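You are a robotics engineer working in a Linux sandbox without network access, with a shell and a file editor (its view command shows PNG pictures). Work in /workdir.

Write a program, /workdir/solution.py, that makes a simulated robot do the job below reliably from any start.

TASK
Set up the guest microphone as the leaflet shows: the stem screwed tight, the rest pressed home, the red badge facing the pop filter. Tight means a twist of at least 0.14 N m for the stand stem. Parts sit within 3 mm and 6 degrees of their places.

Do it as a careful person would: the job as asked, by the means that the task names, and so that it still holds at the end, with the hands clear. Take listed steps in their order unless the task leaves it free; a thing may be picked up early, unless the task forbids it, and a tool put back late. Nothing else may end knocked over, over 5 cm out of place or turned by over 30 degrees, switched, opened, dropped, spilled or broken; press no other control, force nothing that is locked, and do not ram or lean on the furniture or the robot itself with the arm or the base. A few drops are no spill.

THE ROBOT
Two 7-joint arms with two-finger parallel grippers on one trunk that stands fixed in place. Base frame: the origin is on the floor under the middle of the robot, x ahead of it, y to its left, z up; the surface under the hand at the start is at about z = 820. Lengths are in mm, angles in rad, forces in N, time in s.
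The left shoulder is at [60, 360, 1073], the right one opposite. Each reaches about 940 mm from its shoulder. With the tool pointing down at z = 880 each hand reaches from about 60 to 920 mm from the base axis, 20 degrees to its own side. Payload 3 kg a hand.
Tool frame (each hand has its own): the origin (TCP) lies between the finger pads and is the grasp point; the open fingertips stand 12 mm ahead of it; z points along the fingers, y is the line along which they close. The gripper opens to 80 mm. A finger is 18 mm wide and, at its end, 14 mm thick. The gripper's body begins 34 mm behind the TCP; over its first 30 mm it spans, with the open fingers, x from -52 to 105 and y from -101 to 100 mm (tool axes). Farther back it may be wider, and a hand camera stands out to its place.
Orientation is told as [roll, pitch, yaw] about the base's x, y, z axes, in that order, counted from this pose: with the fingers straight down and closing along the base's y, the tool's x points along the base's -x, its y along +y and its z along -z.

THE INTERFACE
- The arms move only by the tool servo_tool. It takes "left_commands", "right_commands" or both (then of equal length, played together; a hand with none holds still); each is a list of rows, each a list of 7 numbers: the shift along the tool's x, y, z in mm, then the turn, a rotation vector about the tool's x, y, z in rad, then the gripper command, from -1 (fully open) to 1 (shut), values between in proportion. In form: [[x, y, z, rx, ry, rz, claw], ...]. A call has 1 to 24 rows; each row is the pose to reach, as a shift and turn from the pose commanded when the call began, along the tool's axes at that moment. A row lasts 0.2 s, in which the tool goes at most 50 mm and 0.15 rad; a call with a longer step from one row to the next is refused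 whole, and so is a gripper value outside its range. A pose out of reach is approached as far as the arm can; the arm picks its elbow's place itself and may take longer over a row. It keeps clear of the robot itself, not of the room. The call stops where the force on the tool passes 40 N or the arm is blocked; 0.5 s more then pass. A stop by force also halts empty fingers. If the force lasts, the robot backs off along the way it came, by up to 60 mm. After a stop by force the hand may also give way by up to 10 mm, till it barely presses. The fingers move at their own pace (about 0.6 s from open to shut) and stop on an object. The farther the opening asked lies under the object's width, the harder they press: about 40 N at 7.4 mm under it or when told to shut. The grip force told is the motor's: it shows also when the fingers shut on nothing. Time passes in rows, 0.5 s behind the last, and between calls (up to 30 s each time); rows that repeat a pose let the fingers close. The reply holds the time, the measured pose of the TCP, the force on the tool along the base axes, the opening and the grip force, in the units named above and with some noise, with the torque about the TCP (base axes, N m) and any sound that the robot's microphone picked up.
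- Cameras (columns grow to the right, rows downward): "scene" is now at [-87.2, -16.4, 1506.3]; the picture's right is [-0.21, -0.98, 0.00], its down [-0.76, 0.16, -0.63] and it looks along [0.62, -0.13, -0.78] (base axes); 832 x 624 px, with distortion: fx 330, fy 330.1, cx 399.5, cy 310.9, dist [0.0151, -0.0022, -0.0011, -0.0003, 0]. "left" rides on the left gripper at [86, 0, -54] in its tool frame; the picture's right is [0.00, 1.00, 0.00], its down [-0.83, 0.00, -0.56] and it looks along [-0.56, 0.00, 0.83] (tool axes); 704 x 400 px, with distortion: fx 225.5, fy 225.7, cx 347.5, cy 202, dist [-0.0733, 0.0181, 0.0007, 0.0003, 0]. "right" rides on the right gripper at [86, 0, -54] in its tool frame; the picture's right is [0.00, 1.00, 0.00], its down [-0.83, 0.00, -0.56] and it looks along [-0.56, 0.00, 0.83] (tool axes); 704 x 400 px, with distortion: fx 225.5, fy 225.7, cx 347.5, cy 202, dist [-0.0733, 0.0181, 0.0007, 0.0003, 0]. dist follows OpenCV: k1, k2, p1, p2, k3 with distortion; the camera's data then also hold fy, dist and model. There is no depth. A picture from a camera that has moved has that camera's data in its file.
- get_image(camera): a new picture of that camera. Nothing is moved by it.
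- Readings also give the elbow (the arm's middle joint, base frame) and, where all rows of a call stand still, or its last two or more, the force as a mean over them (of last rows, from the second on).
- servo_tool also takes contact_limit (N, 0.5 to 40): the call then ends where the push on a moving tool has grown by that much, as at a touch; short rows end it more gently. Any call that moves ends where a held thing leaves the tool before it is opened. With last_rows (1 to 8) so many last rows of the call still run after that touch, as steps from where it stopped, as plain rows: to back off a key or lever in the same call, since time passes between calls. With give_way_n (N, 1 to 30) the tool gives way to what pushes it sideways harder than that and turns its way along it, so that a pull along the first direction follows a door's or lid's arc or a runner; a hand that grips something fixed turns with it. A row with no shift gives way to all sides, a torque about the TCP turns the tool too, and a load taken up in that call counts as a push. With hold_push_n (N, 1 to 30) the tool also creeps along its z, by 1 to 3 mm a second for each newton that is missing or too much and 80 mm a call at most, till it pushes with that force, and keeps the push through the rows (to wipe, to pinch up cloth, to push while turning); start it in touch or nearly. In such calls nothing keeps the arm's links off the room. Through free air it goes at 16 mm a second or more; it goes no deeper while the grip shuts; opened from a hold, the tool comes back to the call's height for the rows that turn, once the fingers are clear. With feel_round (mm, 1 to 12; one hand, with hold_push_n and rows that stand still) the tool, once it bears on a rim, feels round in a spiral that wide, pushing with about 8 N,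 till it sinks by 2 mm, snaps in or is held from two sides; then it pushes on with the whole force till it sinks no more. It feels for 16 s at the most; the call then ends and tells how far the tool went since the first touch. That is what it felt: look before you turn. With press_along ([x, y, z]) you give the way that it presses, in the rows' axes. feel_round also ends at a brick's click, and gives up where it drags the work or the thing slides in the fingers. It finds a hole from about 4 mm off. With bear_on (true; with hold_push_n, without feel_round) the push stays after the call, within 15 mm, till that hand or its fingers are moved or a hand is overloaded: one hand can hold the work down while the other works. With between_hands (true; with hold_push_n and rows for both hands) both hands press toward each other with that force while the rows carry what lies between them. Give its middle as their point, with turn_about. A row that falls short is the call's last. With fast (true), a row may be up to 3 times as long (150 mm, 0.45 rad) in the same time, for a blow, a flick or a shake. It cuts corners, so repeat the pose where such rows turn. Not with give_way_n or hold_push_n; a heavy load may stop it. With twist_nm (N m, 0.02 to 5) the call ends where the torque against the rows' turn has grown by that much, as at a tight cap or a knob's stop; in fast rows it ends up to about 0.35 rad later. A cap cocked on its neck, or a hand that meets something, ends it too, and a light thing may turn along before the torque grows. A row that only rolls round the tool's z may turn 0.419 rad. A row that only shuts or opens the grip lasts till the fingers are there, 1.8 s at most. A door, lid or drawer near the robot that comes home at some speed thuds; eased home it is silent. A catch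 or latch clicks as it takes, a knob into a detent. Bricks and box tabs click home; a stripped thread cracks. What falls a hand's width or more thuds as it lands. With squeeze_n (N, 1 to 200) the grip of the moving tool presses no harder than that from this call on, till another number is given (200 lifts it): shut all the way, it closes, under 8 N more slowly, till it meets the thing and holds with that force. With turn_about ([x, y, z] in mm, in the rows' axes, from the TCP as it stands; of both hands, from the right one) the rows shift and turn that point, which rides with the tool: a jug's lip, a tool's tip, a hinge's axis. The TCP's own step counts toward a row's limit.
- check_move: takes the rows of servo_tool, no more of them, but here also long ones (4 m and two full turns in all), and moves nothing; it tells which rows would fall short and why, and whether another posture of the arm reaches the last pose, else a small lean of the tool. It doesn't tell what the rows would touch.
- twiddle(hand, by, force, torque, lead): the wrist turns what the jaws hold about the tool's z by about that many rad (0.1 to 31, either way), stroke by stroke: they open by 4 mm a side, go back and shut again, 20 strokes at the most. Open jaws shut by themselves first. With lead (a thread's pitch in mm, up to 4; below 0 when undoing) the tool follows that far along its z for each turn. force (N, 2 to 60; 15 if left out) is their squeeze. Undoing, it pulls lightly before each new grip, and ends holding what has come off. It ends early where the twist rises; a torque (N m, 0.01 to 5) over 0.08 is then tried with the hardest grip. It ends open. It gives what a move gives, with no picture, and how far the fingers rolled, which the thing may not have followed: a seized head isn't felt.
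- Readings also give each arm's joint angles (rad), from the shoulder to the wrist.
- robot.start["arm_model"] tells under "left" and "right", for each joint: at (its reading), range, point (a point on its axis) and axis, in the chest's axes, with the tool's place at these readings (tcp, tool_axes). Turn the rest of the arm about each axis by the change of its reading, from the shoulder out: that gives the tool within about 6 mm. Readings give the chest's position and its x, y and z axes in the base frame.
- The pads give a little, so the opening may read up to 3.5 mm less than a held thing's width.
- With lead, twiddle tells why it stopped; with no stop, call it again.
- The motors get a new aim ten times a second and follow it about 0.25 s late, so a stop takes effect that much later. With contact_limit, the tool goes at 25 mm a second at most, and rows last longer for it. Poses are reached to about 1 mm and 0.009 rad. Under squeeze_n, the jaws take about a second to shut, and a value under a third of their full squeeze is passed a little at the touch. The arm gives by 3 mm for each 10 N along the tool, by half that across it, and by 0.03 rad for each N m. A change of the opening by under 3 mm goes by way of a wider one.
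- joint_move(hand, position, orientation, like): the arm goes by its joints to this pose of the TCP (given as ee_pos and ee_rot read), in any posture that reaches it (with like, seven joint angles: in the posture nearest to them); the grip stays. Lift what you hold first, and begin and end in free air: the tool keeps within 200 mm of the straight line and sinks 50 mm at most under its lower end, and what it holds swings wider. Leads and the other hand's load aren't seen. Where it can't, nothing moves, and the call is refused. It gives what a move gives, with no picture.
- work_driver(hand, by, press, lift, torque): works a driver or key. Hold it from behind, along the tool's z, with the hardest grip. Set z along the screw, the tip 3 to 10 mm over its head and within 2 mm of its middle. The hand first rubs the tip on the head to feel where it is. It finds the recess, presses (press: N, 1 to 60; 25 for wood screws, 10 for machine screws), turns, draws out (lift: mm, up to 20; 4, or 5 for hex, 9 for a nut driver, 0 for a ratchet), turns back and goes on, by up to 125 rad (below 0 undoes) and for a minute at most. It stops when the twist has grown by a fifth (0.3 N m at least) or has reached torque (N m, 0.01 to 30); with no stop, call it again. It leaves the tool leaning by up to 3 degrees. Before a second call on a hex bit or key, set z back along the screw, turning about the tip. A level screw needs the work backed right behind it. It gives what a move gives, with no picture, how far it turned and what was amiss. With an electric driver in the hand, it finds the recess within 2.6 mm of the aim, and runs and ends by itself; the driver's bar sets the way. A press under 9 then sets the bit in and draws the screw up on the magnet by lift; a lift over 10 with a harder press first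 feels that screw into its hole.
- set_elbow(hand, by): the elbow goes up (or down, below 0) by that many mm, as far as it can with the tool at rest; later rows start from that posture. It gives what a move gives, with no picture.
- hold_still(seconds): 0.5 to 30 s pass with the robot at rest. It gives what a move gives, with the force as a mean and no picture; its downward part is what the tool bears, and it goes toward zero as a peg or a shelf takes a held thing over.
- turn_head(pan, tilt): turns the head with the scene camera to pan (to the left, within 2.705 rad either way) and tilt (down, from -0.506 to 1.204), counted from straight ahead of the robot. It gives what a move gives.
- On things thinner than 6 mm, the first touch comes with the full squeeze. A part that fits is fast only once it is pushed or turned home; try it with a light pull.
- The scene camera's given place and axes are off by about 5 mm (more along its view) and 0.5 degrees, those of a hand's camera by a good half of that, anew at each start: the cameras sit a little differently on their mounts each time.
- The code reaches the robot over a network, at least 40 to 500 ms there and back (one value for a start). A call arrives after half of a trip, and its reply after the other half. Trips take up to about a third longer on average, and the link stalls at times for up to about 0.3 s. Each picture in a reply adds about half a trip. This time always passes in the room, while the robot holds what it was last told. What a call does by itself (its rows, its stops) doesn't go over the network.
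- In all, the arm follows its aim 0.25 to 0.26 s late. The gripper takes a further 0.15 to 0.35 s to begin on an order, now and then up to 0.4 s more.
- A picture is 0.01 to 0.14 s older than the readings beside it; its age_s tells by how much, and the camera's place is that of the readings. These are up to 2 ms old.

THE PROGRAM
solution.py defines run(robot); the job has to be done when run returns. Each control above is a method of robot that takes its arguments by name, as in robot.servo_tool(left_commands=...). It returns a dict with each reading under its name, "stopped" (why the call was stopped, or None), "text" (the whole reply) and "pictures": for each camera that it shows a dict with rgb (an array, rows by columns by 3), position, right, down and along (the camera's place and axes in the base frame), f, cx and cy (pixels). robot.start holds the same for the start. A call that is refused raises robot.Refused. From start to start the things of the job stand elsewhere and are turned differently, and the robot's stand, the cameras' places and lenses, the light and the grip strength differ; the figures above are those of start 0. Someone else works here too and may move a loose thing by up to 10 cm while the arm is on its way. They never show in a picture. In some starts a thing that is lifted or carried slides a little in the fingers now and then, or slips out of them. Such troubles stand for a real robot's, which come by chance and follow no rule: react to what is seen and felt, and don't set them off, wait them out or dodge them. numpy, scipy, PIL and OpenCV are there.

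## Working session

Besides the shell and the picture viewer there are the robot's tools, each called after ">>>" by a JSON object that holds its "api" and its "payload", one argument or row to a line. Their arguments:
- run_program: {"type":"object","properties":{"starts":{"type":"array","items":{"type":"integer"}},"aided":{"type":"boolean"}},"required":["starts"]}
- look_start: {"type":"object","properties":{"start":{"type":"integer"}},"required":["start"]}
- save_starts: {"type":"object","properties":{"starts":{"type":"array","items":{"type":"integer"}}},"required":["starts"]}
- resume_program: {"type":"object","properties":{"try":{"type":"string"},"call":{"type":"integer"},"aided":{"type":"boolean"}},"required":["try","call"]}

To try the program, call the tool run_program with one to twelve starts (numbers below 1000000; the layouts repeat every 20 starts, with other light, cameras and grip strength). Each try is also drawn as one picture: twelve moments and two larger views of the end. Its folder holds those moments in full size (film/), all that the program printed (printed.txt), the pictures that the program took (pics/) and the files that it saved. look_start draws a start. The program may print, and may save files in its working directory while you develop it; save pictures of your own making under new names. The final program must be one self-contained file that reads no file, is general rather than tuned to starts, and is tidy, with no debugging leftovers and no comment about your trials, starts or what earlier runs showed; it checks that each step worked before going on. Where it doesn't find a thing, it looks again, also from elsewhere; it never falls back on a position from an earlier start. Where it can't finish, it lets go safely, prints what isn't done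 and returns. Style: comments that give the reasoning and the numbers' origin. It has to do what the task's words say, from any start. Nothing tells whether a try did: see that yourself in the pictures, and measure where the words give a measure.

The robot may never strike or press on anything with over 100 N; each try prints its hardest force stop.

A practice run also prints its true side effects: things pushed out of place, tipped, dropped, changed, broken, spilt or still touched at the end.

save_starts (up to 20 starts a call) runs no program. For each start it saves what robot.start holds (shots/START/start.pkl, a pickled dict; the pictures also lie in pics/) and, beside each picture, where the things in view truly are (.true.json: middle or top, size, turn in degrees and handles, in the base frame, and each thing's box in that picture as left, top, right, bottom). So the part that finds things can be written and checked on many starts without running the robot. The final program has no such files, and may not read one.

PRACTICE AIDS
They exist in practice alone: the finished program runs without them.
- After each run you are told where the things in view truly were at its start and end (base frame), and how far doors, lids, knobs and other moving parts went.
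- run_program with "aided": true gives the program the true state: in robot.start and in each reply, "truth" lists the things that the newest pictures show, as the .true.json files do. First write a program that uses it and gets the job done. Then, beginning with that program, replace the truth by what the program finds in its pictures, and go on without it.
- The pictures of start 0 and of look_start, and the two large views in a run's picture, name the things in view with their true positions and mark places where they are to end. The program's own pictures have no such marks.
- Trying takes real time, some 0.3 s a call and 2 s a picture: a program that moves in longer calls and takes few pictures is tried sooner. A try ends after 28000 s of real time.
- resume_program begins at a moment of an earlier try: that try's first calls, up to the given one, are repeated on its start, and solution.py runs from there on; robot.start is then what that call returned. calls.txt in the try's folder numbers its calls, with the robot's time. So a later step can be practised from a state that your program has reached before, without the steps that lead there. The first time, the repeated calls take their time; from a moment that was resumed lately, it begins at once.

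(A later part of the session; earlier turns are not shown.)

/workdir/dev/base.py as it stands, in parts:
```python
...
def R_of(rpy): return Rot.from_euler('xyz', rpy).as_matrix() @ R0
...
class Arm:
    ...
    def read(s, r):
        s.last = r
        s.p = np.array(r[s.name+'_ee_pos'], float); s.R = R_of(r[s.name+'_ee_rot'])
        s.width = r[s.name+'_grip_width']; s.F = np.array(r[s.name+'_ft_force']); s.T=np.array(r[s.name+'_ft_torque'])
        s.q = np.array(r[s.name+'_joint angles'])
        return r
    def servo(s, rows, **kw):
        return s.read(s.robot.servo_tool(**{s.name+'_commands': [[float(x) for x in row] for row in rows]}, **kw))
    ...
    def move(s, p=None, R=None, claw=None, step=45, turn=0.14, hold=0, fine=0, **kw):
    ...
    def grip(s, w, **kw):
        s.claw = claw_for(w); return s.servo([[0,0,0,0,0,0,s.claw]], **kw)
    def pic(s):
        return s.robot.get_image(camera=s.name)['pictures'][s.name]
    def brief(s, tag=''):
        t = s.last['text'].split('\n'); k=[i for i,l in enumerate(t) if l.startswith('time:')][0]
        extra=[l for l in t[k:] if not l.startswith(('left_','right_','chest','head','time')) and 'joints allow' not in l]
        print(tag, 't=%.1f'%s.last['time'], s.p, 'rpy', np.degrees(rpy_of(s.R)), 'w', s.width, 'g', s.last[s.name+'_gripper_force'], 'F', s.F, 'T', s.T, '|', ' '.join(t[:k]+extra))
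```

>>> {"api": "resume_program", "payload": {
  "try": "009_start3",
  "call": 50,
  "aided": true
}}

```text
start 3: the program ran to its end; ended at 241 s after 43 calls; force stops 0; side effects: none; picture: runs/010_start3/film.png
truly, at the start (base frame, mm): guest microphone middle [410.0, -200.0, 884.0], turned 90.0 degrees; stand stem middle [455.0, 51.0, 855.0], turned -125.0 degrees; shock mount middle [555.0, 67.0, 845.0], turned -85.0 degrees; foam hood middle [540.0, -240.0, 851.0], turned 121.0 degrees; pop filter middle [459.0, 175.0, 827.0], turned -86.0 degrees; tumbler middle [700.0, 100.0, 1368.0], turned -90.0 degrees; leaflet middle [702.0, -42.0, 953.0], turned -90.0 degrees; succulent middle [710.0, -130.0, 1374.0], turned -90.0 degrees; microphone foot middle [470.0, -65.0, 845.0], turned -90.0 degrees; water jug middle [630.0, 330.0, 925.0], turned -90.0 degrees; teaspoon middle [420.0, 320.0, 827.0], turned -5.0 degrees; mug middle [430.0, 420.0, 867.0], turned 180.0 degrees
truly, at the end (base frame, mm): guest microphone middle [410.0, -200.0, 884.0], turned 90.0 degrees; stand stem middle [470.0, -65.0, 882.0], turned -117.0 degrees; shock mount middle [473.0, 46.0, 845.0], turned -88.0 degrees; foam hood middle [540.0, -240.0, 851.0], turned 121.0 degrees; pop filter middle [459.0, 175.0, 827.0], turned -86.0 degrees; microphone foot middle [470.0, -65.0, 845.0], turned -90.0 degrees; leaflet middle [702.0, -42.0, 953.0], turned -90.0 degrees; mug middle [430.0, 420.0, 867.0], turned 180.0 degrees; cards drawer middle [463.0, -36.0, 691.0], slid to 0.0 (shut 0.0, open 300.0); teaspoon middle [420.0, 320.0, 827.0], turned -5.0 degrees; water jug middle [630.0, 330.0, 925.0], turned -90.0 degrees; mug middle [730.0,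 370.0, 1369.0], turned 140.0 degrees; kettle lid middle [661.0, 664.0, 1035.0], turned to -0.0 degrees (shut 0.0, open 82.0); tumbler middle [700.0, 200.0, 1368.0], turned -90.0 degrees; kettle switch middle [564.0, 612.0, 858.0], turned to 0.0 degrees (shut 0.0, open 14.0); succulent middle [710.0, -130.0, 1374.0], turned -90.0 degrees
truly, parts that move: cards drawer slides from 0 (shut) to 300 (open) mm: 0 at the start, 0 to 0 on the way, 0 at the end; cleaning drawer slides from 0 (shut) to 300 (open) mm: 0 at the start, 0 to 0 on the way, 0 at the end; kettle lid turns from 0 (shut) to 82 (open) degrees: -0 at the start, -0 to -0 on the way, -0 at the end; kettle switch turns from 0 (shut) to 14 (open) degrees: 0 at the start, 0 to 0 on the way, 0 at the end
.7 F [ 0.7 -0.4 -0.1] T [ 0.03  0.   -0.02] | 
over t=208.1 [470.5 -64.9 957.7] rpy [-0.11  0.    0.11] w 0.2 g 29.4 F [-0.2  0.4 -0.8] T [ 0.01 -0.03  0.02] | 
touch t=211.8 [470.1 -64.3 935.3] rpy [-0.11  0.    0.11] w 0.2 g 29.5 F [ 0.1 -0.4  0.1] T [0.02 0.   0.02] | 
   still t=213.7 [470.1 -64.3 935.4] rpy [-0.11  0.    0.11] w 0.2 g 29.7 F [ 0.2 -0.8 -1. ] T [ 0.03  0.01 -0.01] | 
   truth [473.0, 46.0, 845.0] -88.0 0 [820.0, 870.0]
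push 5 t=215.5 [470.2 -64.3 929.6] rpy [ 0.   -0.11  0.17] w 0.2 g 29.7 F [-1.4  0.8  4.8] T [ 0.05  0.06 -0.01] | 
   still t=217.5 [470.2 -64.3 929.6] rpy [ 0.   -0.11  0.11] w 0.2 g 29.2 F [-0.4  0.7  3.9] T [-0.02  0.02 -0.05] | 
   truth [473.0, 46.0, 845.0] -88.0 0 [820.0, 870.0]
push 10 t=219.4 [470.3 -64.2 929.6] rpy [ 0.   -0.11  0.11] w 0.2 g 29.7 F [-2.9 -3.1  9.9] T [-0.03  0.03  0.03] | 
   still t=221.3 [470.5 -64.5 929.6] rpy [ 0.   -0.11  0.17] w 0.2 g 29.7 F [-2.7 -2.4  9.7] T [-0.06  0.03  0.04] | 
   truth [473.0, 46.0, 845.0] -88.0 0 [820.0, 870.0]
push 15 t=223.1 [470.7 -64.7 929.6] rpy [ 0.   -0.11  0.17] w 0.2 g 29.7 F [-3.9 -3.2 14.4] T [-0.07  0.08  0.07] | 
   still t=225.0 [470.9 -64.9 929.7] rpy [ 0.   -0.11  0.17] w 0.2 g 29.8 F [-4.6 -3.8 14.6] T [-0.05  0.08  0.04] | 
   truth [473.0, 46.0, 845.0] -88.0 0 [820.0, 870.0]
push 20 t=226.9 [471.  -65.1 929.7] rpy [ 0.   -0.29  0.23] w 0.2 g 29.6 F [-3.1 -4.8 20.8] T [-0.06  0.08  0.06] | 
   still t=228.9 [471.3 -65.3 929.7] rpy [ 0.   -0.29  0.23] w 0.2 g 30.0 F [-1.9 -5.2 20.5] T [-0.09  0.06  0.1 ] | 
   truth [473.0, 46.0, 845.0] -88.0 0 [820.0, 870.0]
push 25 t=230.7 [471.5 -65.2 929.3] rpy [ 0.   -0.29  0.23] w 0.2 g 29.6 F [-4.8 -8.6 24.2] T [-0.1   0.14  0.12] | 
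   still t=232.7 [471.8 -65.2 929.3] rpy [ 0.   -0.29  0.23] w 0.2 g 29.5 F [-3.1 -8.1 24. ] T [-0.09  0.15  0.14] | 
   truth [473.0, 46.0, 845.0] -88.0 0 [820.0, 870.0]
pull t=234.0 [470.7 -65.2 929.5] rpy [-0.11  0.    0.23] w 0.2 g 29.8 F [-0.1 -1.1  0.8] T [0.02 0.02 0.  ] | stopped in row 2 (right hand): the force on the tool changed by as much as was asked; the commanded pose now lies on the row's line, as far along as the tool got
   still t=236.0 [470.4 -64.5 929.5] rpy [-0.11 -0.11  0.11] w 0.2 g 29.4 F [ 1.4 -1.5  2.7] T [-0.02  0.01 -0.01] | 
   truth [473.0, 46.0, 845.0] -88.0 0 [820.0, 870.0]
   still t=240.9 [ 469.4  -63.6 1009.3] rpy [ 0.    0.17 -0.11] w 79.8 g 0.0 F [ 0.  -0.1 -0.2] T [ 0.    0.02 -0.01] | 
   truth [473.0, 46.0, 845.0] -88.0 0 [820.0, 870.0]
```

```bash
cd /workdir; cat > dev/e6.py <<'EOF'
def tr(A,name,quiet=False):
    A.pic(); A.read(A.robot.hold_still(seconds=0.5))
    if not quiet: A.brief('   still')
    for t in A.last.get('truth',[]):
        if t['name']==name:
            print('   truth',t['centre'],t['yaw'],t['tilt'],t['foot_top_z']); return t
def run(robot):
    L, A = Arm(robot,'left'), Arm(robot,'right')
    D=R_of([0,0,0])
    A.move([470,-65,980],D,claw=-1)
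    A.move([555,67,950],D,fine=1)
    x,y,_=tr(A,'shock mount',1)['centre']
    A.move([x,y,950],D,fine=1)
    x,y,_=tr(A,'shock mount',1)['centre']
    A.move([x,y,950],D,fine=1)
    A.move([x,y,858],D,fine=2); A.brief('at')
    A.grip(0); A.brief('gripped'); A.pic()
    A.move([x,y,975]); A.brief('lifted'); A.pic()
    A.move([470,-65,975],D,fine=2); A.pic()
    A.move([470,-65,960],D,fine=2); A.pic(); A.brief('over')
    A.move([470,-65,935],step=2,contact_limit=4); A.brief('touch'); tr(A,'shock mount')
    for f in (5,10,15,20,25):
        A.servo([[0,0,0,0,0,0,1]]*5,hold_push_n=f); A.brief('push %d'%f); tr(A,'shock mount',1)
    A.servo([[0,0,-z,0,0,0,1] for z in range(1,12)],contact_limit=28); A.brief('pull');  tr(A,'shock mount')
    A.grip(80); A.move([470,-65,1010],D); tr(A,'shock mount')
EOF
cat dev/base.py dev/e6.py > solution.py
```

```text
(no output)
```

>>> {"api": "resume_program", "payload": {
  "try": "009_start3",
  "call": 50,
  "aided": true
}}

```text
start 3: the program ran to its end; ended at 251 s after 51 calls; force stops 0; side effects: none; picture: runs/011_start3/film.png
truly, at the start (base frame, mm): guest microphone middle [410.0, -200.0, 884.0], turned 90.0 degrees; stand stem middle [455.0, 51.0, 855.0], turned -125.0 degrees; shock mount middle [555.0, 67.0, 845.0], turned -85.0 degrees; foam hood middle [540.0, -240.0, 851.0], turned 121.0 degrees; pop filter middle [459.0, 175.0, 827.0], turned -86.0 degrees; tumbler middle [700.0, 100.0, 1368.0], turned -90.0 degrees; leaflet middle [702.0, -42.0, 953.0], turned -90.0 degrees; succulent middle [710.0, -130.0, 1374.0], turned -90.0 degrees; microphone foot middle [470.0, -65.0, 845.0], turned -90.0 degrees; water jug middle [630.0, 330.0, 925.0], turned -90.0 degrees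; teaspoon middle [420.0, 320.0, 827.0], turned -5.0 degrees; mug middle [430.0, 420.0, 867.0], turned 180.0 degrees
truly, at the end (base frame, mm): guest microphone middle [410.0, -200.0, 884.0], turned 90.0 degrees; stand stem middle [470.0, -65.0, 882.0], turned -117.0 degrees; shock mount middle [473.0, 46.0, 845.0], turned -88.0 degrees; foam hood middle [540.0, -240.0, 851.0], turned 121.0 degrees; pop filter middle [459.0, 175.0, 827.0], turned -86.0 degrees; microphone foot middle [470.0, -65.0, 845.0], turned -90.0 degrees; leaflet middle [702.0, -42.0, 953.0], turned -90.0 degrees; mug middle [430.0, 420.0, 867.0], turned 180.0 degrees; cards drawer middle [463.0, -36.0, 691.0], slid to 0.0 (shut 0.0, open 300.0); teaspoon middle [420.0, 320.0, 827.0], turned -5.0 degrees; water jug middle [630.0, 330.0, 925.0], turned -90.0 degrees; mug middle [730.0, 370.0, 1369.0], turned 140.0 degrees; kettle lid middle [661.0, 664.0, 1035.0], turned to -0.0 degrees (shut 0.0, open 82.0); tumbler middle [700.0, 200.0, 1368.0], turned -90.0 degrees; kettle switch middle [564.0, 612.0, 858.0], turned to 0.0 degrees (shut 0.0, open 14.0); succulent middle [710.0, -130.0, 1374.0], turned -90.0 degrees
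truly, parts that move: cards drawer slides from 0 (shut) to 300 (open) mm: 0 at the start, 0 to 0 on the way, 0 at the end; cleaning drawer slides from 0 (shut) to 300 (open) mm: 0 at the start, 0 to 0 on the way, 0 at the end; kettle lid turns from 0 (shut) to 82 (open) degrees: -0 at the start, -0 to -0 on the way, -0 at the end; kettle switch turns from 0 (shut) to 14 (open) degrees: 0 at the start, 0 to 0 on the way, 0 at the end
   truth [555.0, 67.0, 845.0] -85.0 0 [820.0, 870.0]
   truth [555.0, 67.0, 845.0] -85.0 0 [820.0, 870.0]
at t=202.7 [555.   67.9 857.8] rpy [ 0.11  0.   -0.11] w 80.0 g 0.0 F [ 0.2 -0.5  0.4] T [-0.02 -0.05 -0.03] | 
gripped t=204.6 [555.1  67.7 857.9] rpy [ 0.11  0.   -0.11] w 0.0 g 29.5 F [-0.1 -0.2 -0.3] T [-0.03  0.01  0.  ] | 
lifted t=206.7 [553.2  68.5 974.4] rpy [ 0.11  0.   -0.11] w 0.0 g 29.7 F [ 0.3 -0.6  0.2] T [-0.01  0.03  0.07] | 
over t=216.2 [470.6 -64.8 960. ] rpy [0.11 0.   0.4 ] w 0.0 g 29.7 F [0.2 0.6 0.3] T [-0.02 -0.03  0.01] | 
touch t=220.3 [470.9 -65.3 936.2] rpy [0.11 0.   0.4 ] w 0.0 g 29.9 F [0.2 0.9 0.4] T [ 0.    0.02 -0.01] | 
   still t=222.2 [470.9 -65.2 936.3] rpy [0.11 0.   0.4 ] w 0.0 g 29.7 F [ 0.4  0.1 -0.6] T [0.01 0.01 0.01] | 
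   truth [473.0, 46.0, 845.0] -88.0 0 [820.0, 870.0]
push 5 t=224.0 [471.5 -65.  929.6] rpy [0.11 0.   0.4 ] w 0.0 g 29.5 F [-2.1 -1.3  7.3] T [-0.07  0.05 -0.01] | 
   truth [473.0, 46.0, 845.0] -88.0 0 [820.0, 870.0]
push 10 t=227.8 [471.3 -64.6 929.6] rpy [0.11 0.   0.4 ] w 0.0 g 29.3 F [-2.1 -0.9  9.6] T [-0.04  0.09 -0.02] | 
   truth [473.0, 46.0, 845.0] -88.0 0 [820.0, 870.0]
push 15 t=231.6 [471.3 -64.6 929.7] rpy [ 0.17 -0.11  0.4 ] w 0.0 g 29.5 F [-4.1 -1.4 17.9] T [-0.02  0.11 -0.03] | 
   truth [473.0, 46.0, 845.0] -88.0 0 [820.0, 870.0]
push 20 t=235.3 [471.  -63.7 929.6] rpy [ 0.17 -0.23  0.4 ] w 0.0 g 29.5 F [-7.1 -1.2 20.6] T [-0.06  0.12 -0.05] | 
   truth [473.0, 46.0, 845.0] -88.0 0 [820.0, 870.0]
push 25 t=239.1 [471.1 -63.7 929.6] rpy [ 0.17 -0.23  0.4 ] w 0.0 g 29.8 F [-6.8 -0.2 24.8] T [-0.1   0.14  0.  ] | 
   truth [473.0, 46.0, 845.0] -88.0 0 [820.0, 870.0]
pull t=244.2 [471.1 -65.9 929.6] rpy [0.11 0.   0.4 ] w 0.0 g 29.2 F [-0.4 -0.5  0.8] T [ 0.05  0.04 -0.01] | 
   still t=246.2 [471.2 -65.8 929.6] rpy [0.11 0.   0.4 ] w 0.0 g 29.7 F [-0.4 -0.2  0.4] T [-0.02  0.02  0.  ] | 
   truth [473.0, 46.0, 845.0] -88.0 0 [820.0, 870.0]
   still t=251.0 [ 469.2  -65.6 1010.7] rpy [ 0.    0.17 -0.11] w 79.9 g 0.0 F [-0.4  0.3 -0.3] T [-0.01  0.04 -0.01] | 
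   truth [473.0, 46.0, 845.0] -88.0 0 [820.0, 870.0]
```

```bash
cd /workdir; cat > dev/aid.py <<'EOF'
D=R_of([0,0,0])
def tr(A,name,quiet=False,show=True):
    A.pic(); A.read(A.robot.hold_still(seconds=0.5))
    if not quiet: A.brief('   still')
    for t in A.last.get('truth',[]):
        if t['name']==name:
            if show: print('   truth',t['centre'],t['yaw'],t['tilt'],t['foot_top_z'])
            return t
def grab(A,name,guess,z,hi,R=D):
    x,y=guess
    for k in range(3):
        A.move([x,y,hi],R,claw=-1,fine=1)
        x,y,_=tr(A,name,1,0)['centre']
        A.move([x,y,hi],R,fine=1); A.move([x,y,z],R,fine=2)
        t=tr(A,name,1)
        if t and np.hypot(t['centre'][0]-x,t['centre'][1]-y)<3: break
        A.move([x,y,hi+60],R); x,y,_=tr(A,name,1,0)['centre']
    A.grip(0); A.brief('gripped'); A.pic(); return t
EOF
cat > dev/e6.py <<'EOF'
def run(robot):
    L, A = Arm(robot,'left'), Arm(robot,'right')
    A.move([470,-65,980],D,claw=-1)
    grab(A,'shock mount',(555,67),858,950)
    A.move([*A.p[:2],975]); A.brief('lifted'); A.pic()
    A.move([470,-65,975],D,fine=2); A.pic()
    A.move([470,-65,960],D,fine=2); A.pic(); A.brief('over')
    A.move([470,-65,935],step=2,contact_limit=4); A.brief('touch'); tr(A,'shock mount',1)
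    for f in (5,10,15,20,25):
        A.servo([[0,0,0,0,0,0,1]]*5,hold_push_n=f); A.brief('push %d'%f); tr(A,'shock mount',1)
    A.servo([[0,0,-z,0,0,0,1] for z in range(1,12)],contact_limit=28); A.brief('pull');  tr(A,'shock mount')
    A.grip(80); A.move([470,-65,1010],D); tr(A,'shock mount')
EOF
cat dev/base.py dev/aid.py dev/e6.py > solution.py
```

```text
(no output)
```

>>> {"api": "resume_program", "payload": {
  "try": "009_start3",
  "call": 50,
  "aided": true
}}

```text
start 3: the program ran to its end; ended at 263 s after 63 calls; force stops 0; side effects: none; picture: runs/012_start3/film.png
truly, at the start (base frame, mm): guest microphone middle [410.0, -200.0, 884.0], turned 90.0 degrees; stand stem middle [455.0, 51.0, 855.0], turned -125.0 degrees; shock mount middle [555.0, 67.0, 845.0], turned -85.0 degrees; foam hood middle [540.0, -240.0, 851.0], turned 121.0 degrees; pop filter middle [459.0, 175.0, 827.0], turned -86.0 degrees; tumbler middle [700.0, 100.0, 1368.0], turned -90.0 degrees; leaflet middle [702.0, -42.0, 953.0], turned -90.0 degrees; succulent middle [710.0, -130.0, 1374.0], turned -90.0 degrees; microphone foot middle [470.0, -65.0, 845.0], turned -90.0 degrees; water jug middle [630.0, 330.0, 925.0], turned -90.0 degrees; teaspoon middle [420.0, 320.0, 827.0], turned -5.0 degrees; mug middle [430.0, 420.0, 867.0], turned 180.0 degrees
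truly, at the end (base frame, mm): guest microphone middle [410.0, -200.0, 884.0], turned 90.0 degrees; stand stem middle [470.0, -65.0, 882.0], turned -117.0 degrees; shock mount middle [470.0, -65.0, 929.0], turned -88.0 degrees; foam hood middle [540.0, -240.0, 851.0], turned 121.0 degrees; pop filter middle [459.0, 175.0, 827.0], turned -86.0 degrees; microphone foot middle [470.0, -65.0, 845.0], turned -90.0 degrees; leaflet middle [702.0, -42.0, 953.0], turned -90.0 degrees; mug middle [430.0, 420.0, 867.0], turned 180.0 degrees; cards drawer middle [463.0, -36.0, 691.0], slid to 0.0 (shut 0.0, open 300.0); teaspoon middle [420.0, 320.0, 827.0], turned -5.0 degrees; water jug middle [630.0, 330.0, 925.0], turned -90.0 degrees; mug middle [730.0, 370.0, 1369.0], turned 140.0 degrees; kettle lid middle [661.0, 664.0, 1035.0], turned to -0.0 degrees (shut 0.0, open 82.0); tumbler middle [700.0, 200.0, 1368.0], turned -90.0 degrees; kettle switch middle [564.0, 612.0, 858.0], turned to 0.0 degrees (shut 0.0, open 14.0); succulent middle [710.0, -130.0, 1374.0], turned -90.0 degrees
truly, parts that move: cards drawer slides from 0 (shut) to 300 (open) mm: 0 at the start, 0 to 0 on the way, 0 at the end; cleaning drawer slides from 0 (shut) to 300 (open) mm: 0 at the start, 0 to 0 on the way, 0 at the end; kettle lid turns from 0 (shut) to 82 (open) degrees: -0 at the start, -0 to -0 on the way, -0 at the end; kettle switch turns from 0 (shut) to 14 (open) degrees: 0 at the start, 0 to 0 on the way, 0 at the end
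   truth [473.0, 46.0, 845.0] -88.0 0 [820.0, 870.0]
   truth [473.0, 46.0, 845.0] -88.0 0 [820.0, 870.0]
gripped t=218.2 [472.7  45.4 858.7] rpy [-0.29  0.11  0.17] w 56.9 g 42.2 F [0.  0.2 0. ] T [0.   0.02 0.  ] | 
lifted t=220.1 [471.   45.1 973.8] rpy [-0.29  0.11  0.17] w 56.9 g 42.1 F [ 0.4 -0.2  0. ] T [0.   0.02 0.01] | 
over t=229.3 [470.1 -64.3 960.3] rpy [ 0.    0.   -0.11] w 56.9 g 41.7 F [-0.2 -0.3 -1.6] T [-0.04  0.01  0.01] | 
STOP right stopped in row 5 (right hand): the force on the tool changed by as much as was asked; the commanded pose now lies on the row's line, as far along as the tool got [470.2 -64.5 954.7] [ 0.5 -0.5  0.4]
touch t=231.8 [470.2 -64.5 954.7] rpy [ 0.    0.   -0.11] w 56.9 g 42.0 F [ 0.5 -0.5  0.4] T [-0.04 -0.02  0.04] | stopped in row 5 (right hand): the force on the tool changed by as much as was asked; the commanded pose now lies on the row's line, as far along as the tool got
   truth [470.0, -64.0, 941.0] -88.0 0 [916.0, 966.0]
push 5 t=235.7 [470.1 -64.4 951.6] rpy [ 0.    0.   -0.11] w 56.9 g 42.3 F [ 0.3 -0.2 -0.2] T [-0.01  0.01  0.  ] | 
   truth [470.0, -65.0, 938.0] -88.0 0 [913.0, 963.0]
push 10 t=239.6 [469.7 -64.9 942.9] rpy [-0.23 -0.11 -0.11] w 56.9 g 42.4 F [-3.6 -5.5 11.3] T [-0.12  0.09 -0.01] | heard: snap
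   truth [470.0, -65.0, 929.0] -88.0 0 [904.0, 955.0]
push 15 t=243.4 [469.8 -64.9 942.9] rpy [-0.23 -0.11 -0.11] w 56.9 g 42.7 F [-5.2 -5.2 14.9] T [-0.11  0.09  0.  ] | 
   truth [470.0, -65.0, 929.0] -88.0 0 [904.0, 955.0]
push 20 t=247.1 [469.9 -64.8 942.9] rpy [-0.23 -0.17 -0.11] w 56.9 g 41.9 F [-5.8 -6.7 18.3] T [-0.14  0.07 -0.01] | 
   truth [470.0, -65.0, 929.0] -88.0 0 [904.0, 955.0]
push 25 t=250.8 [469.9 -64.8 942.9] rpy [-0.23 -0.29 -0.11] w 56.9 g 42.4 F [-8.7 -8.3 25.5] T [-0.21  0.08 -0.01] | 
   truth [470.0, -65.0, 929.0] -88.0 0 [904.0, 955.0]
pull t=255.8 [470.  -64.7 942.9] rpy [-0.11 -0.23 -0.11] w 56.9 g 42.0 F [-1.8 -3.2  1.2] T [-0.05 -0.11  0.03] | 
   still t=257.7 [470.  -64.7 942.9] rpy [-0.11 -0.23 -0.11] w 56.9 g 42.4 F [-1.3 -2.5  1. ] T [-0.04 -0.12 -0.02] | 
   truth [470.0, -65.0, 929.0] -88.0 0 [904.0, 955.0]
   still t=262.4 [ 469.6  -67.6 1009.5] rpy [ 0.29 -0.11  0.4 ] w 79.9 g 0.1 F [-0.1 -0.1 -0.1] T [-0.05  0.   -0.02] | 
   truth [470.0, -65.0, 929.0] -88.0 0 [904.0, 954.0]
```

```bash
cd /workdir; tail -1 runs/012_start3/calls.txt; cat > dev/e7.py <<'EOF'
def run(robot):
    L, A = Arm(robot,'left'), Arm(robot,'right')
    A.move([410,-200,1020],D,claw=-1)
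    grab(A,'guest microphone',(410,-200),920,1000,R_of([0,0,np.pi]))
    A.move([*A.p[:2],1075]); A.brief('lifted'); A.pic()
    A.move([470,-65,1075],D,fine=2); A.pic()
    A.move([470,-65,1060],D,fine=2); A.pic(); A.brief('over')
    A.move([470,-65,1010],step=2,contact_limit=4); A.brief('touch'); tr(A,'guest microphone',1)
    for f in (4,8,12,16,20):
        A.servo([[0,0,0,0,0,0,1]]*8,hold_push_n=f); A.brief('push %d'%f); tr(A,'guest microphone',1)
    A.servo([[0,0,-z,0,0,0,1] for z in range(1,12)],contact_limit=25); A.brief('pull');  tr(A,'guest microphone')
    A.grip(80); A.move([470,-65,1110],D); tr(A,'guest microphone')
    A.move([540,-240,1110],D)
    grab(A,'foam hood',(540,-240),860,1000)
    A.move([*A.p[:2],1120]); A.brief('lifted'); A.pic()
    A.move([470,-65,1120],D,fine=2); A.pic()
    A.move([470,-65,1102],D,fine=2); A.pic(); A.brief('over')
    A.move([470,-65,1030],step=3,contact_limit=4); A.brief('touch'); tr(A,'foam hood',1)
    for f in (4,8,12,16,20):
        A.servo([[0,0,0,0,0,0,1]]*8,hold_push_n=f); A.brief('push %d'%f); tr(A,'foam hood',1)
    A.servo([[0,0,-z,0,0,0,1] for z in range(1,12)],contact_limit=24); A.brief('pull');  tr(A,'foam hood')
    A.grip(80); A.move([470,-65,1130],D); tr(A,'foam hood')
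    A.move([420,-400,1130],D); robot.get_image(camera='scene')
EOF
cat dev/base.py dev/aid.py dev/e7.py > solution.py
```

```text
113 262.4 s hold_still
```

>>> {"api": "resume_program", "payload": {
  "try": "012_start3",
  "call": 113,
  "aided": true
}}

```text
start 3: the program ran to its end; ended at 411 s after 103 calls; force stops 0; side effects: none; picture: runs/013_start3/film.png
truly, at the start (base frame, mm): guest microphone middle [410.0, -200.0, 884.0], turned 90.0 degrees; stand stem middle [455.0, 51.0, 855.0], turned -125.0 degrees; shock mount middle [555.0, 67.0, 845.0], turned -85.0 degrees; foam hood middle [540.0, -240.0, 851.0], turned 121.0 degrees; pop filter middle [459.0, 175.0, 827.0], turned -86.0 degrees; tumbler middle [700.0, 100.0, 1368.0], turned -90.0 degrees; leaflet middle [702.0, -42.0, 953.0], turned -90.0 degrees; succulent middle [710.0, -130.0, 1374.0], turned -90.0 degrees; microphone foot middle [470.0, -65.0, 845.0], turned -90.0 degrees; water jug middle [630.0, 330.0, 925.0], turned -90.0 degrees; teaspoon middle [420.0, 320.0, 827.0], turned -5.0 degrees; mug middle [430.0, 420.0, 867.0], turned 180.0 degrees
truly, at the end (base frame, mm): guest microphone middle [469.0, -65.0, 988.0], turned -91.0 degrees; stand stem middle [470.0, -65.0, 882.0], turned -117.0 degrees; shock mount middle [470.0, -65.0, 929.0], turned -88.0 degrees; foam hood middle [469.0, -65.0, 1034.0], turned 120.0 degrees; pop filter middle [459.0, 175.0, 827.0], turned -86.0 degrees; spray bottle trigger middle [222.0, -545.0, 1045.0], turned to -0.0 degrees (shut 0.0, open 20.0); mug middle [430.0, 420.0, 867.0], turned 180.0 degrees; teaspoon middle [420.0, 320.0, 827.0], turned -5.0 degrees; mug middle [315.0, -560.0, 867.0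], turned 110.0 degrees; water jug middle [630.0, 330.0, 925.0], turned -90.0 degrees; spray bottle middle [185.0, -545.0, 955.0], turned 180.0 degrees; script sheet middle [455.0, -620.0, 820.0], its own corners [[369.0, -715.0, 820.0], [515.0, -733.0, 821.0], [541.0, -525.0, 820.0], [394.0, -507.0, 820.0]], 100% lying open; on air switch middle [808.0, -415.0, 1120.0], turned to -0.0 degrees (shut 0.0, open 24.0); mug middle [730.0, 370.0, 1369.0], turned 140.0 degrees; kettle lid middle [661.0, 664.0, 1035.0], turned to -0.0 degrees (shut 0.0, open 82.0); mug middle [685.0, 555.0, 1369.0], turned -110.0 degrees
truly, parts that move: cards drawer slides from 0 (shut) to 300 (open) mm: 0 at the start, 0 to 0 on the way, 0 at the end; cleaning drawer slides from 0 (shut) to 300 (open) mm: 0 at the start, 0 to 0 on the way, 0 at the end; kettle lid turns from 0 (shut) to 82 (open) degrees: -0 at the start, -0 to -0 on the way, -0 at the end; kettle switch turns from 0 (shut) to 14 (open) degrees: 0 at the start, 0 to 0 on the way, 0 at the end; spray bottle trigger turns from 0 (shut) to 20 (open) degrees: -0 at the start, -0 to -0 on the way, -0 at the end; on air switch turns from 0 (shut) to 24 (open) degrees: -0 at the start, -0 to -0 on the way, -0 at the end
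37.9 [ 468.1  -65.1 1109.5] rpy [-0.23 -0.06 -0.29] w 79.9 g 0.2 F [ 0.  -0.3 -0.2] T [-0.02  0.   -0.02] | 
   truth [470.0, -66.0, 988.0] -91.0 0 [924.0, 1052.0]
   truth [540.0, -240.0, 851.0] 121.0 0 [820.0, 882.0]
gripped t=355.6 [ 540.6 -239.6  860. ] rpy [ 0.11 -0.23 -0.29] w 54.5 g 42.0 F [ 0.3  0.2 -0.7] T [ 0.04 -0.01 -0.02] | 
lifted t=358.2 [ 540.8 -241.  1119.8] rpy [ 0.11 -0.11 -0.29] w 54.5 g 41.8 F [ 1.3  0.4 -1.5] T [-0.01  0.04  0.  ] | 
over t=366.4 [ 470.6  -64.4 1102.1] rpy [-0.   -0.29 -0.4 ] w 54.5 g 41.9 F [ 0.4 -0.9  0.2] T [ 0.    0.   -0.02] | 
STOP right stopped in row 3 (right hand): the force on the tool changed by as much as was asked; the commanded pose now lies on the row's line, as far along as the tool got [ 470.   -64.4 1042.2] [-0.3 -0.7 -0.8]
touch t=373.4 [ 470.   -64.4 1042.2] rpy [-0.   -0.29 -0.4 ] w 54.5 g 41.7 F [-0.3 -0.7 -0.8] T [-0.03  0.02 -0.03] | heard: snap stopped in row 3 (right hand): the force on the tool changed by as much as was asked; the commanded pose now lies on the row's line, as far along as the tool got
   truth [470.0, -65.0, 1034.0] 120.0 0 [1002.0, 1065.0]
push 4 t=377.9 [ 470.1  -64.3 1042.1] rpy [-0.   -0.29 -0.52] w 54.5 g 42.6 F [ 0.4 -1.   5. ] T [-0.02  0.06 -0.01] | 
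   truth [470.0, -64.0, 1034.0] 120.0 0 [1002.0, 1065.0]
push 8 t=382.3 [ 469.9  -64.5 1042.1] rpy [ 0.17 -0.4  -0.4 ] w 54.5 g 42.1 F [0.9 1.2 5.3] T [ 0.08 -0.04 -0.02] | 
   truth [470.0, -65.0, 1034.0] 120.0 0 [1002.0, 1065.0]
push 12 t=386.8 [ 470.5  -64.  1042. ] rpy [ 0.   -0.29 -0.46] w 54.5 g 42.1 F [-1.  -0.6 11.9] T [-0.1   0.12 -0.01] | 
   truth [470.0, -64.0, 1033.0] 120.0 0 [1002.0, 1065.0]
push 16 t=391.2 [ 470.5  -64.1 1042. ] rpy [ 0.23 -0.52 -0.4 ] w 54.5 g 41.5 F [-1.5 -0.2 18.4] T [-0.08  0.15  0.02] | 
   truth [470.0, -64.0, 1033.0] 120.0 0 [1002.0, 1065.0]
push 20 t=395.5 [ 470.5  -64.3 1042.2] rpy [ 0.23 -0.52 -0.52] w 54.5 g 41.6 F [-0.9 -0.9 20.2] T [-0.1   0.2  -0.03] | 
   truth [471.0, -64.0, 1033.0] 120.0 0 [1002.0, 1064.0]
pull t=400.4 [ 469.6  -65.1 1042.3] rpy [ 0.11 -0.4  -0.52] w 54.5 g 42.0 F [ 0.6  1.  -2.8] T [ 0.08 -0.08 -0.06] | 
   still t=402.3 [ 469.7  -65.1 1042.4] rpy [ 0.11 -0.4  -0.52] w 54.5 g 41.9 F [ 1.5  1.1 -2.9] T [ 0.06 -0.06  0.02] | 
   truth [470.0, -65.0, 1034.0] 120.0 0 [1003.0, 1065.0]
   still t=407.1 [ 470.3  -64.1 1129.9] rpy [ 0.11  0.23 -0.  ] w 79.9 g 0.1 F [-0.2  0.   1.3] T [-0.01  0.02  0.02] | 
   truth [469.0, -65.0, 1034.0] 120.0 0 [1003.0, 1065.0]
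```

```bash
cd /workdir; head -22 runs/013_start3/printed.txt | cut -c1-170;  tail -1 runs/013_start3/calls.txt; ls runs/013_start3/pics/*.png | xargs -n1 basename | tr '\n' ' '; cat > dev/pick.py <<'EOF'
import sys,glob
from PIL import Image, ImageDraw
# usage: pick.py cols scale l t r b run:idx ...
cols,sc=int(sys.argv[1]),float(sys.argv[2]); crop=tuple(map(int,sys.argv[3:7])); ims=[]
for a in sys.argv[7:]:
    run,idx=a.split(':'); d=glob.glob(f'/workdir/runs/{run}_*')[0]
    fs=[f for f in sorted(glob.glob(f'{d}/pics/*.png')) if '/000_' not in f]
    for i in idx.split(','):
        f=fs[int(i)] if i[0]!='n' else [f for f in fs if int(f.split('/')[-1].split('_')[0])==int(i[1:])][0]
        im=Image.open(f).convert('RGB')
        if 'scene' not in f: im=im.rotate(180)
        im=im.crop(crop); im=im.resize((int(im.width*sc),int(im.height*sc)),Image.BICUBIC)
        ImageDraw.Draw(im).text((4,4),run+' '+f.split('/')[-1],fill=(255,255,0)); ims.append(im)
w,h=ims[0].size
W=Image.new('RGB',(w*cols,h*((len(ims)+cols-1)//cols)))
for i,im in enumerate(ims): W.paste(im,((i%cols)*w,(i//cols)*h))
W.save('/workdir/view/a.png')
EOF
python3 dev/pick.py 4 1.2 200 20 510 330 008:0,1,2,3 012:4,5,6,7 013:2,3,4,5,6,17,18,19
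```

```text
   truth [410.0, -200.0, 884.0] 90.0 0 [820.0, 948.0]
gripped t=282.5 [ 410.5 -200.7  919. ] rpy [ -0.11  -0.4  179.98] w 36.0 g 42.0 F [ 0.5  0.2 -0.1] T [0.   0.   0.02] | 
lifted t=284.7 [ 409.4 -199.8 1076.8] rpy [  -0.11   -0.23 -179.98] w 36.0 g 41.9 F [ 0.7  0.3 -3. ] T [0.01 0.   0.03] | 
over t=297.9 [ 470.4  -64.9 1060.4] rpy [-0.29  0.   -0.23] w 36.0 g 42.0 F [ 0.2 -0.2 -2.7] T [-0.04  0.03  0.02] | 
STOP right stopped in row 20 (right hand): the force on the tool changed by as much as was asked; the commanded pose now lies on the row's line, as far along as the tool 
touch t=303.6 [ 470.1  -65.  1023.7] rpy [-0.23  0.   -0.23] w 36.0 g 42.0 F [ 0.7 -0.3 -2.1] T [ 0.03 -0.01 -0.03] | stopped in row 20 (right hand): the force on the too
   truth [471.0, -65.0, 989.0] -91.0 0 [924.0, 1053.0]
push 4 t=308.0 [ 470.2  -64.8 1023.5] rpy [-0.23  0.   -0.23] w 36.0 g 42.4 F [-0.5 -0.5  3.1] T [0.02 0.06 0.  ] | 
   truth [471.0, -65.0, 988.0] -91.0 0 [924.0, 1053.0]
push 8 t=312.3 [ 470.4  -64.6 1023.5] rpy [-0.23  0.   -0.23] w 36.0 g 41.9 F [-0.1 -0.6  5.5] T [ 0.03  0.05 -0.02] | 
   truth [471.0, -65.0, 988.0] -91.0 0 [924.0, 1053.0]
push 12 t=316.7 [ 470.5  -64.8 1023.4] rpy [-0.11 -0.06 -0.23] w 36.0 g 42.3 F [-1.1  0.4  9.2] T [0.02 0.07 0.02] | 
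   truth [471.0, -65.0, 988.0] -91.0 0 [924.0, 1052.0]
push 16 t=321.2 [ 470.6  -64.4 1023.3] rpy [-0.23 -0.06 -0.29] w 36.0 g 42.1 F [-2.  -0.7 15.1] T [-0.04  0.1   0.  ] | 
   truth [471.0, -65.0, 988.0] -91.0 0 [924.0, 1052.0]
push 20 t=325.6 [ 470.7  -64.7 1023.2] rpy [-0.   -0.17 -0.23] w 36.0 g 42.0 F [-2.5 -0.6 15.9] T [-0.03  0.15  0.02] | 
   truth [471.0, -65.0, 988.0] -91.0 0 [924.0, 1052.0]
pull t=330.6 [ 469.9  -65.2 1024.6] rpy [-0.23 -0.06 -0.29] w 36.0 g 41.7 F [ 0.  -0.1 -3.2] T [ 0.01 -0.01  0.01] | 
   still t=332.6 [ 470.   -65.1 1024.8] rpy [-0.23 -0.06 -0.29] w 36.0 g 42.3 F [ 0.5 -0.1 -2.2] T [-0.02 -0.02 -0.01] | 
   truth [470.0, -65.0, 990.0] -91.0 0 [926.0, 1054.0]
   still t=337.9 [ 468.1  -65.1 1109.5] rpy [-0.23 -0.06 -0.29] w 79.9 g 0.2 F [ 0.  -0.3 -0.2] T [-0.02  0.   -0.02] | 
   truth [470.0, -66.0, 988.0] -91.0 0 [924.0, 1052.0]
216 410.7 s get_image
141_right.png 148_right.png 151_right.png 154_right.png 159_right.png 163_right.png 166_right.png 169_right.png 172_right.png 175_right.png 179_right.png 182_right.png 185_right.png 189_right.png 195_right.png 202_right.png 205_right.png 207_right.png 212_right.png 216_right.png 219_right.png 223_right.png 226_right.png 229_right.png 232_right.png 235_right.png 239_right.png 243_right.png 246_scene.png 
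```

View /workdir/view/a.png

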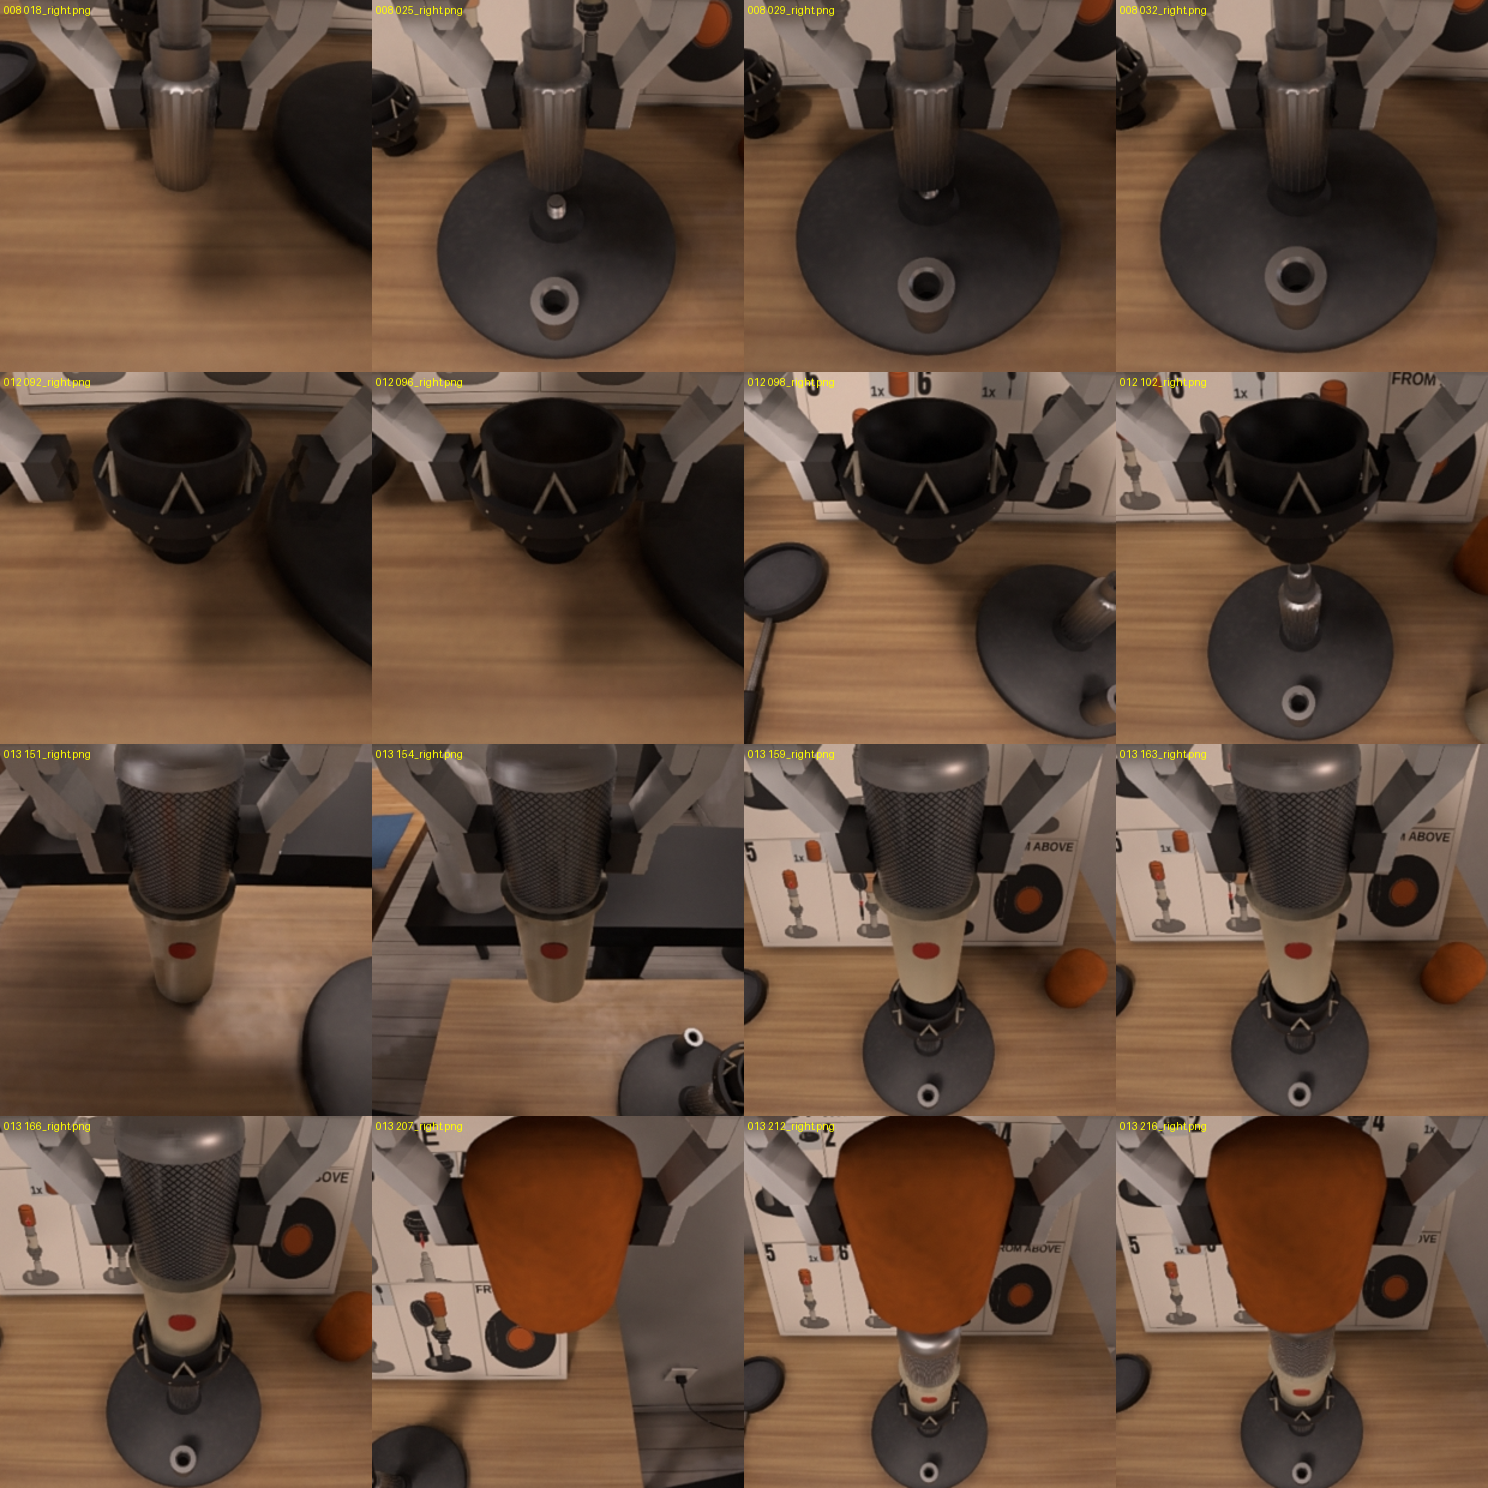

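```bash
cd /workdir; grep -n heard runs/013_start3/printed.txt | cut -c1-150; awk '$2>297 && $2<306' runs/013_start3/calls.txt; cat > dev/e8.py <<'EOF'
def run(robot):
    L, A = Arm(robot,'left'), Arm(robot,'right')
    A.brief('start')
    def pull(tag):
        A.servo([[0,0,-z,0,0,0,1] for z in np.arange(1,20)],contact_limit=6); A.brief(tag)
        A.servo([[0,0,-z,0,0,0,1] for z in np.arange(1,6)],contact_limit=6); A.brief(tag)
    A.move([470,-65,1010],step=3,contact_limit=3); A.brief('touch'); tr(A,'guest microphone',1)
    A.servo([[0,0,-z,0,0,0,1] for z in np.arange(1,8)],contact_limit=6); A.brief('pull')
    A.move([470,-65,1010],step=3,contact_limit=3); A.brief('touch')
    for f in (15,25,30):
        A.servo([[0,0,0,0,0,0,1]]*15,hold_push_n=f); A.brief('push %d'%f); tr(A,'guest microphone',1)
    pull('pull')
    pull('pull')
    tr(A,'guest microphone')
EOF
cat dev/base.py dev/aid.py dev/e8.py > solution.py
```

```text
28:touch t=373.4 [ 470.   -64.4 1042.2] rpy [-0.   -0.29 -0.4 ] w 54.5 g 41.7 F [-0.3 -0.7 -0.8] T [-0.03  0.02 -0.03] | heard: snap stopped in row 3 
138 297.9 s servo_tool
139 298.3 s get_image
140 303.6 s servo_tool
141 304.0 s get_image
142 305.5 s hold_still
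```

>>> {"api": "resume_program", "payload": {
  "try": "013_start3",
  "call": 139,
  "aided": true
}}

```text
start 3: the program crashed; ended at 299 s after 0 calls; force stops 0; side effects: gm microphone is still touched; picture: runs/014_start3/film.png
truly, at the start (base frame, mm): guest microphone middle [410.0, -200.0, 884.0], turned 90.0 degrees; stand stem middle [455.0, 51.0, 855.0], turned -125.0 degrees; shock mount middle [555.0, 67.0, 845.0], turned -85.0 degrees; foam hood middle [540.0, -240.0, 851.0], turned 121.0 degrees; pop filter middle [459.0, 175.0, 827.0], turned -86.0 degrees; tumbler middle [700.0, 100.0, 1368.0], turned -90.0 degrees; leaflet middle [702.0, -42.0, 953.0], turned -90.0 degrees; succulent middle [710.0, -130.0, 1374.0], turned -90.0 degrees; microphone foot middle [470.0, -65.0, 845.0], turned -90.0 degrees; water jug middle [630.0, 330.0, 925.0], turned -90.0 degrees; teaspoon middle [420.0, 320.0, 827.0], turned -5.0 degrees; mug middle [430.0, 420.0, 867.0], turned 180.0 degrees
truly, at the end (base frame, mm): guest microphone middle [471.0, -65.0, 1025.0], turned -91.0 degrees; stand stem middle [470.0, -65.0, 882.0], turned -117.0 degrees; shock mount middle [470.0, -65.0, 929.0], turned -88.0 degrees; foam hood middle [540.0, -240.0, 851.0], turned 121.0 degrees; pop filter middle [459.0, 175.0, 827.0], turned -86.0 degrees; microphone foot middle [470.0, -65.0, 845.0], turned -90.0 degrees; leaflet middle [702.0, -42.0, 953.0], turned -90.0 degrees; mug middle [430.0, 420.0, 867.0], turned 180.0 degrees; teaspoon middle [420.0, 320.0, 827.0], turned -5.0 degrees; water jug middle [630.0, 330.0, 925.0], turned -90.0 degrees; cards drawer middle [463.0, -36.0, 691.0], slid to 0.0 (shut 0.0, open 300.0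); succulent middle [710.0, -130.0, 1374.0], turned -90.0 degrees; mug middle [730.0, 370.0, 1369.0], turned 140.0 degrees; kettle lid middle [661.0, 664.0, 1035.0], turned to -0.0 degrees (shut 0.0, open 82.0); mug middle [685.0, 555.0, 1369.0], turned -110.0 degrees; tumbler middle [700.0, 200.0, 1368.0], turned -90.0 degrees
truly, parts that move: cards drawer slides from 0 (shut) to 300 (open) mm: 0 at the start, 0 to 0 on the way, 0 at the end; kettle lid turns from 0 (shut) to 82 (open) degrees: -0 at the start, -0 to -0 on the way, -0 at the end; kettle switch turns from 0 (shut) to 14 (open) degrees: 0 at the start, 0 to 0 on the way, 0 at the end; spray bottle trigger turns from 0 (shut) to 20 (open) degrees: -0 at the start, -0 to -0 on the way, -0 at the end
Traceback (most recent call last):
  File "solution.py", line 73, in run
    A.brief('start')
    ~~~~~~~^^^^^^^^^
  File "solution.py", line 50, in brief
    t = s.last['text'].split('\n'); k=[i for i,l in enumerate(t) if l.startswith('time:')][0]
                                      ~~~~~~~~~~~~~~~~~~~~~~~~~~~~~~~~~~~~~~~~~~~~~~~~~~~~^^^
IndexError: list index out of range
```

```bash
cd /workdir; sed -i "s/    A.brief('start')/    A.read(robot.hold_still(seconds=0.5)); A.brief('start')/" dev/e8.py; cat dev/base.py dev/aid.py dev/e8.py > solution.py
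```

```text
(no output)
```

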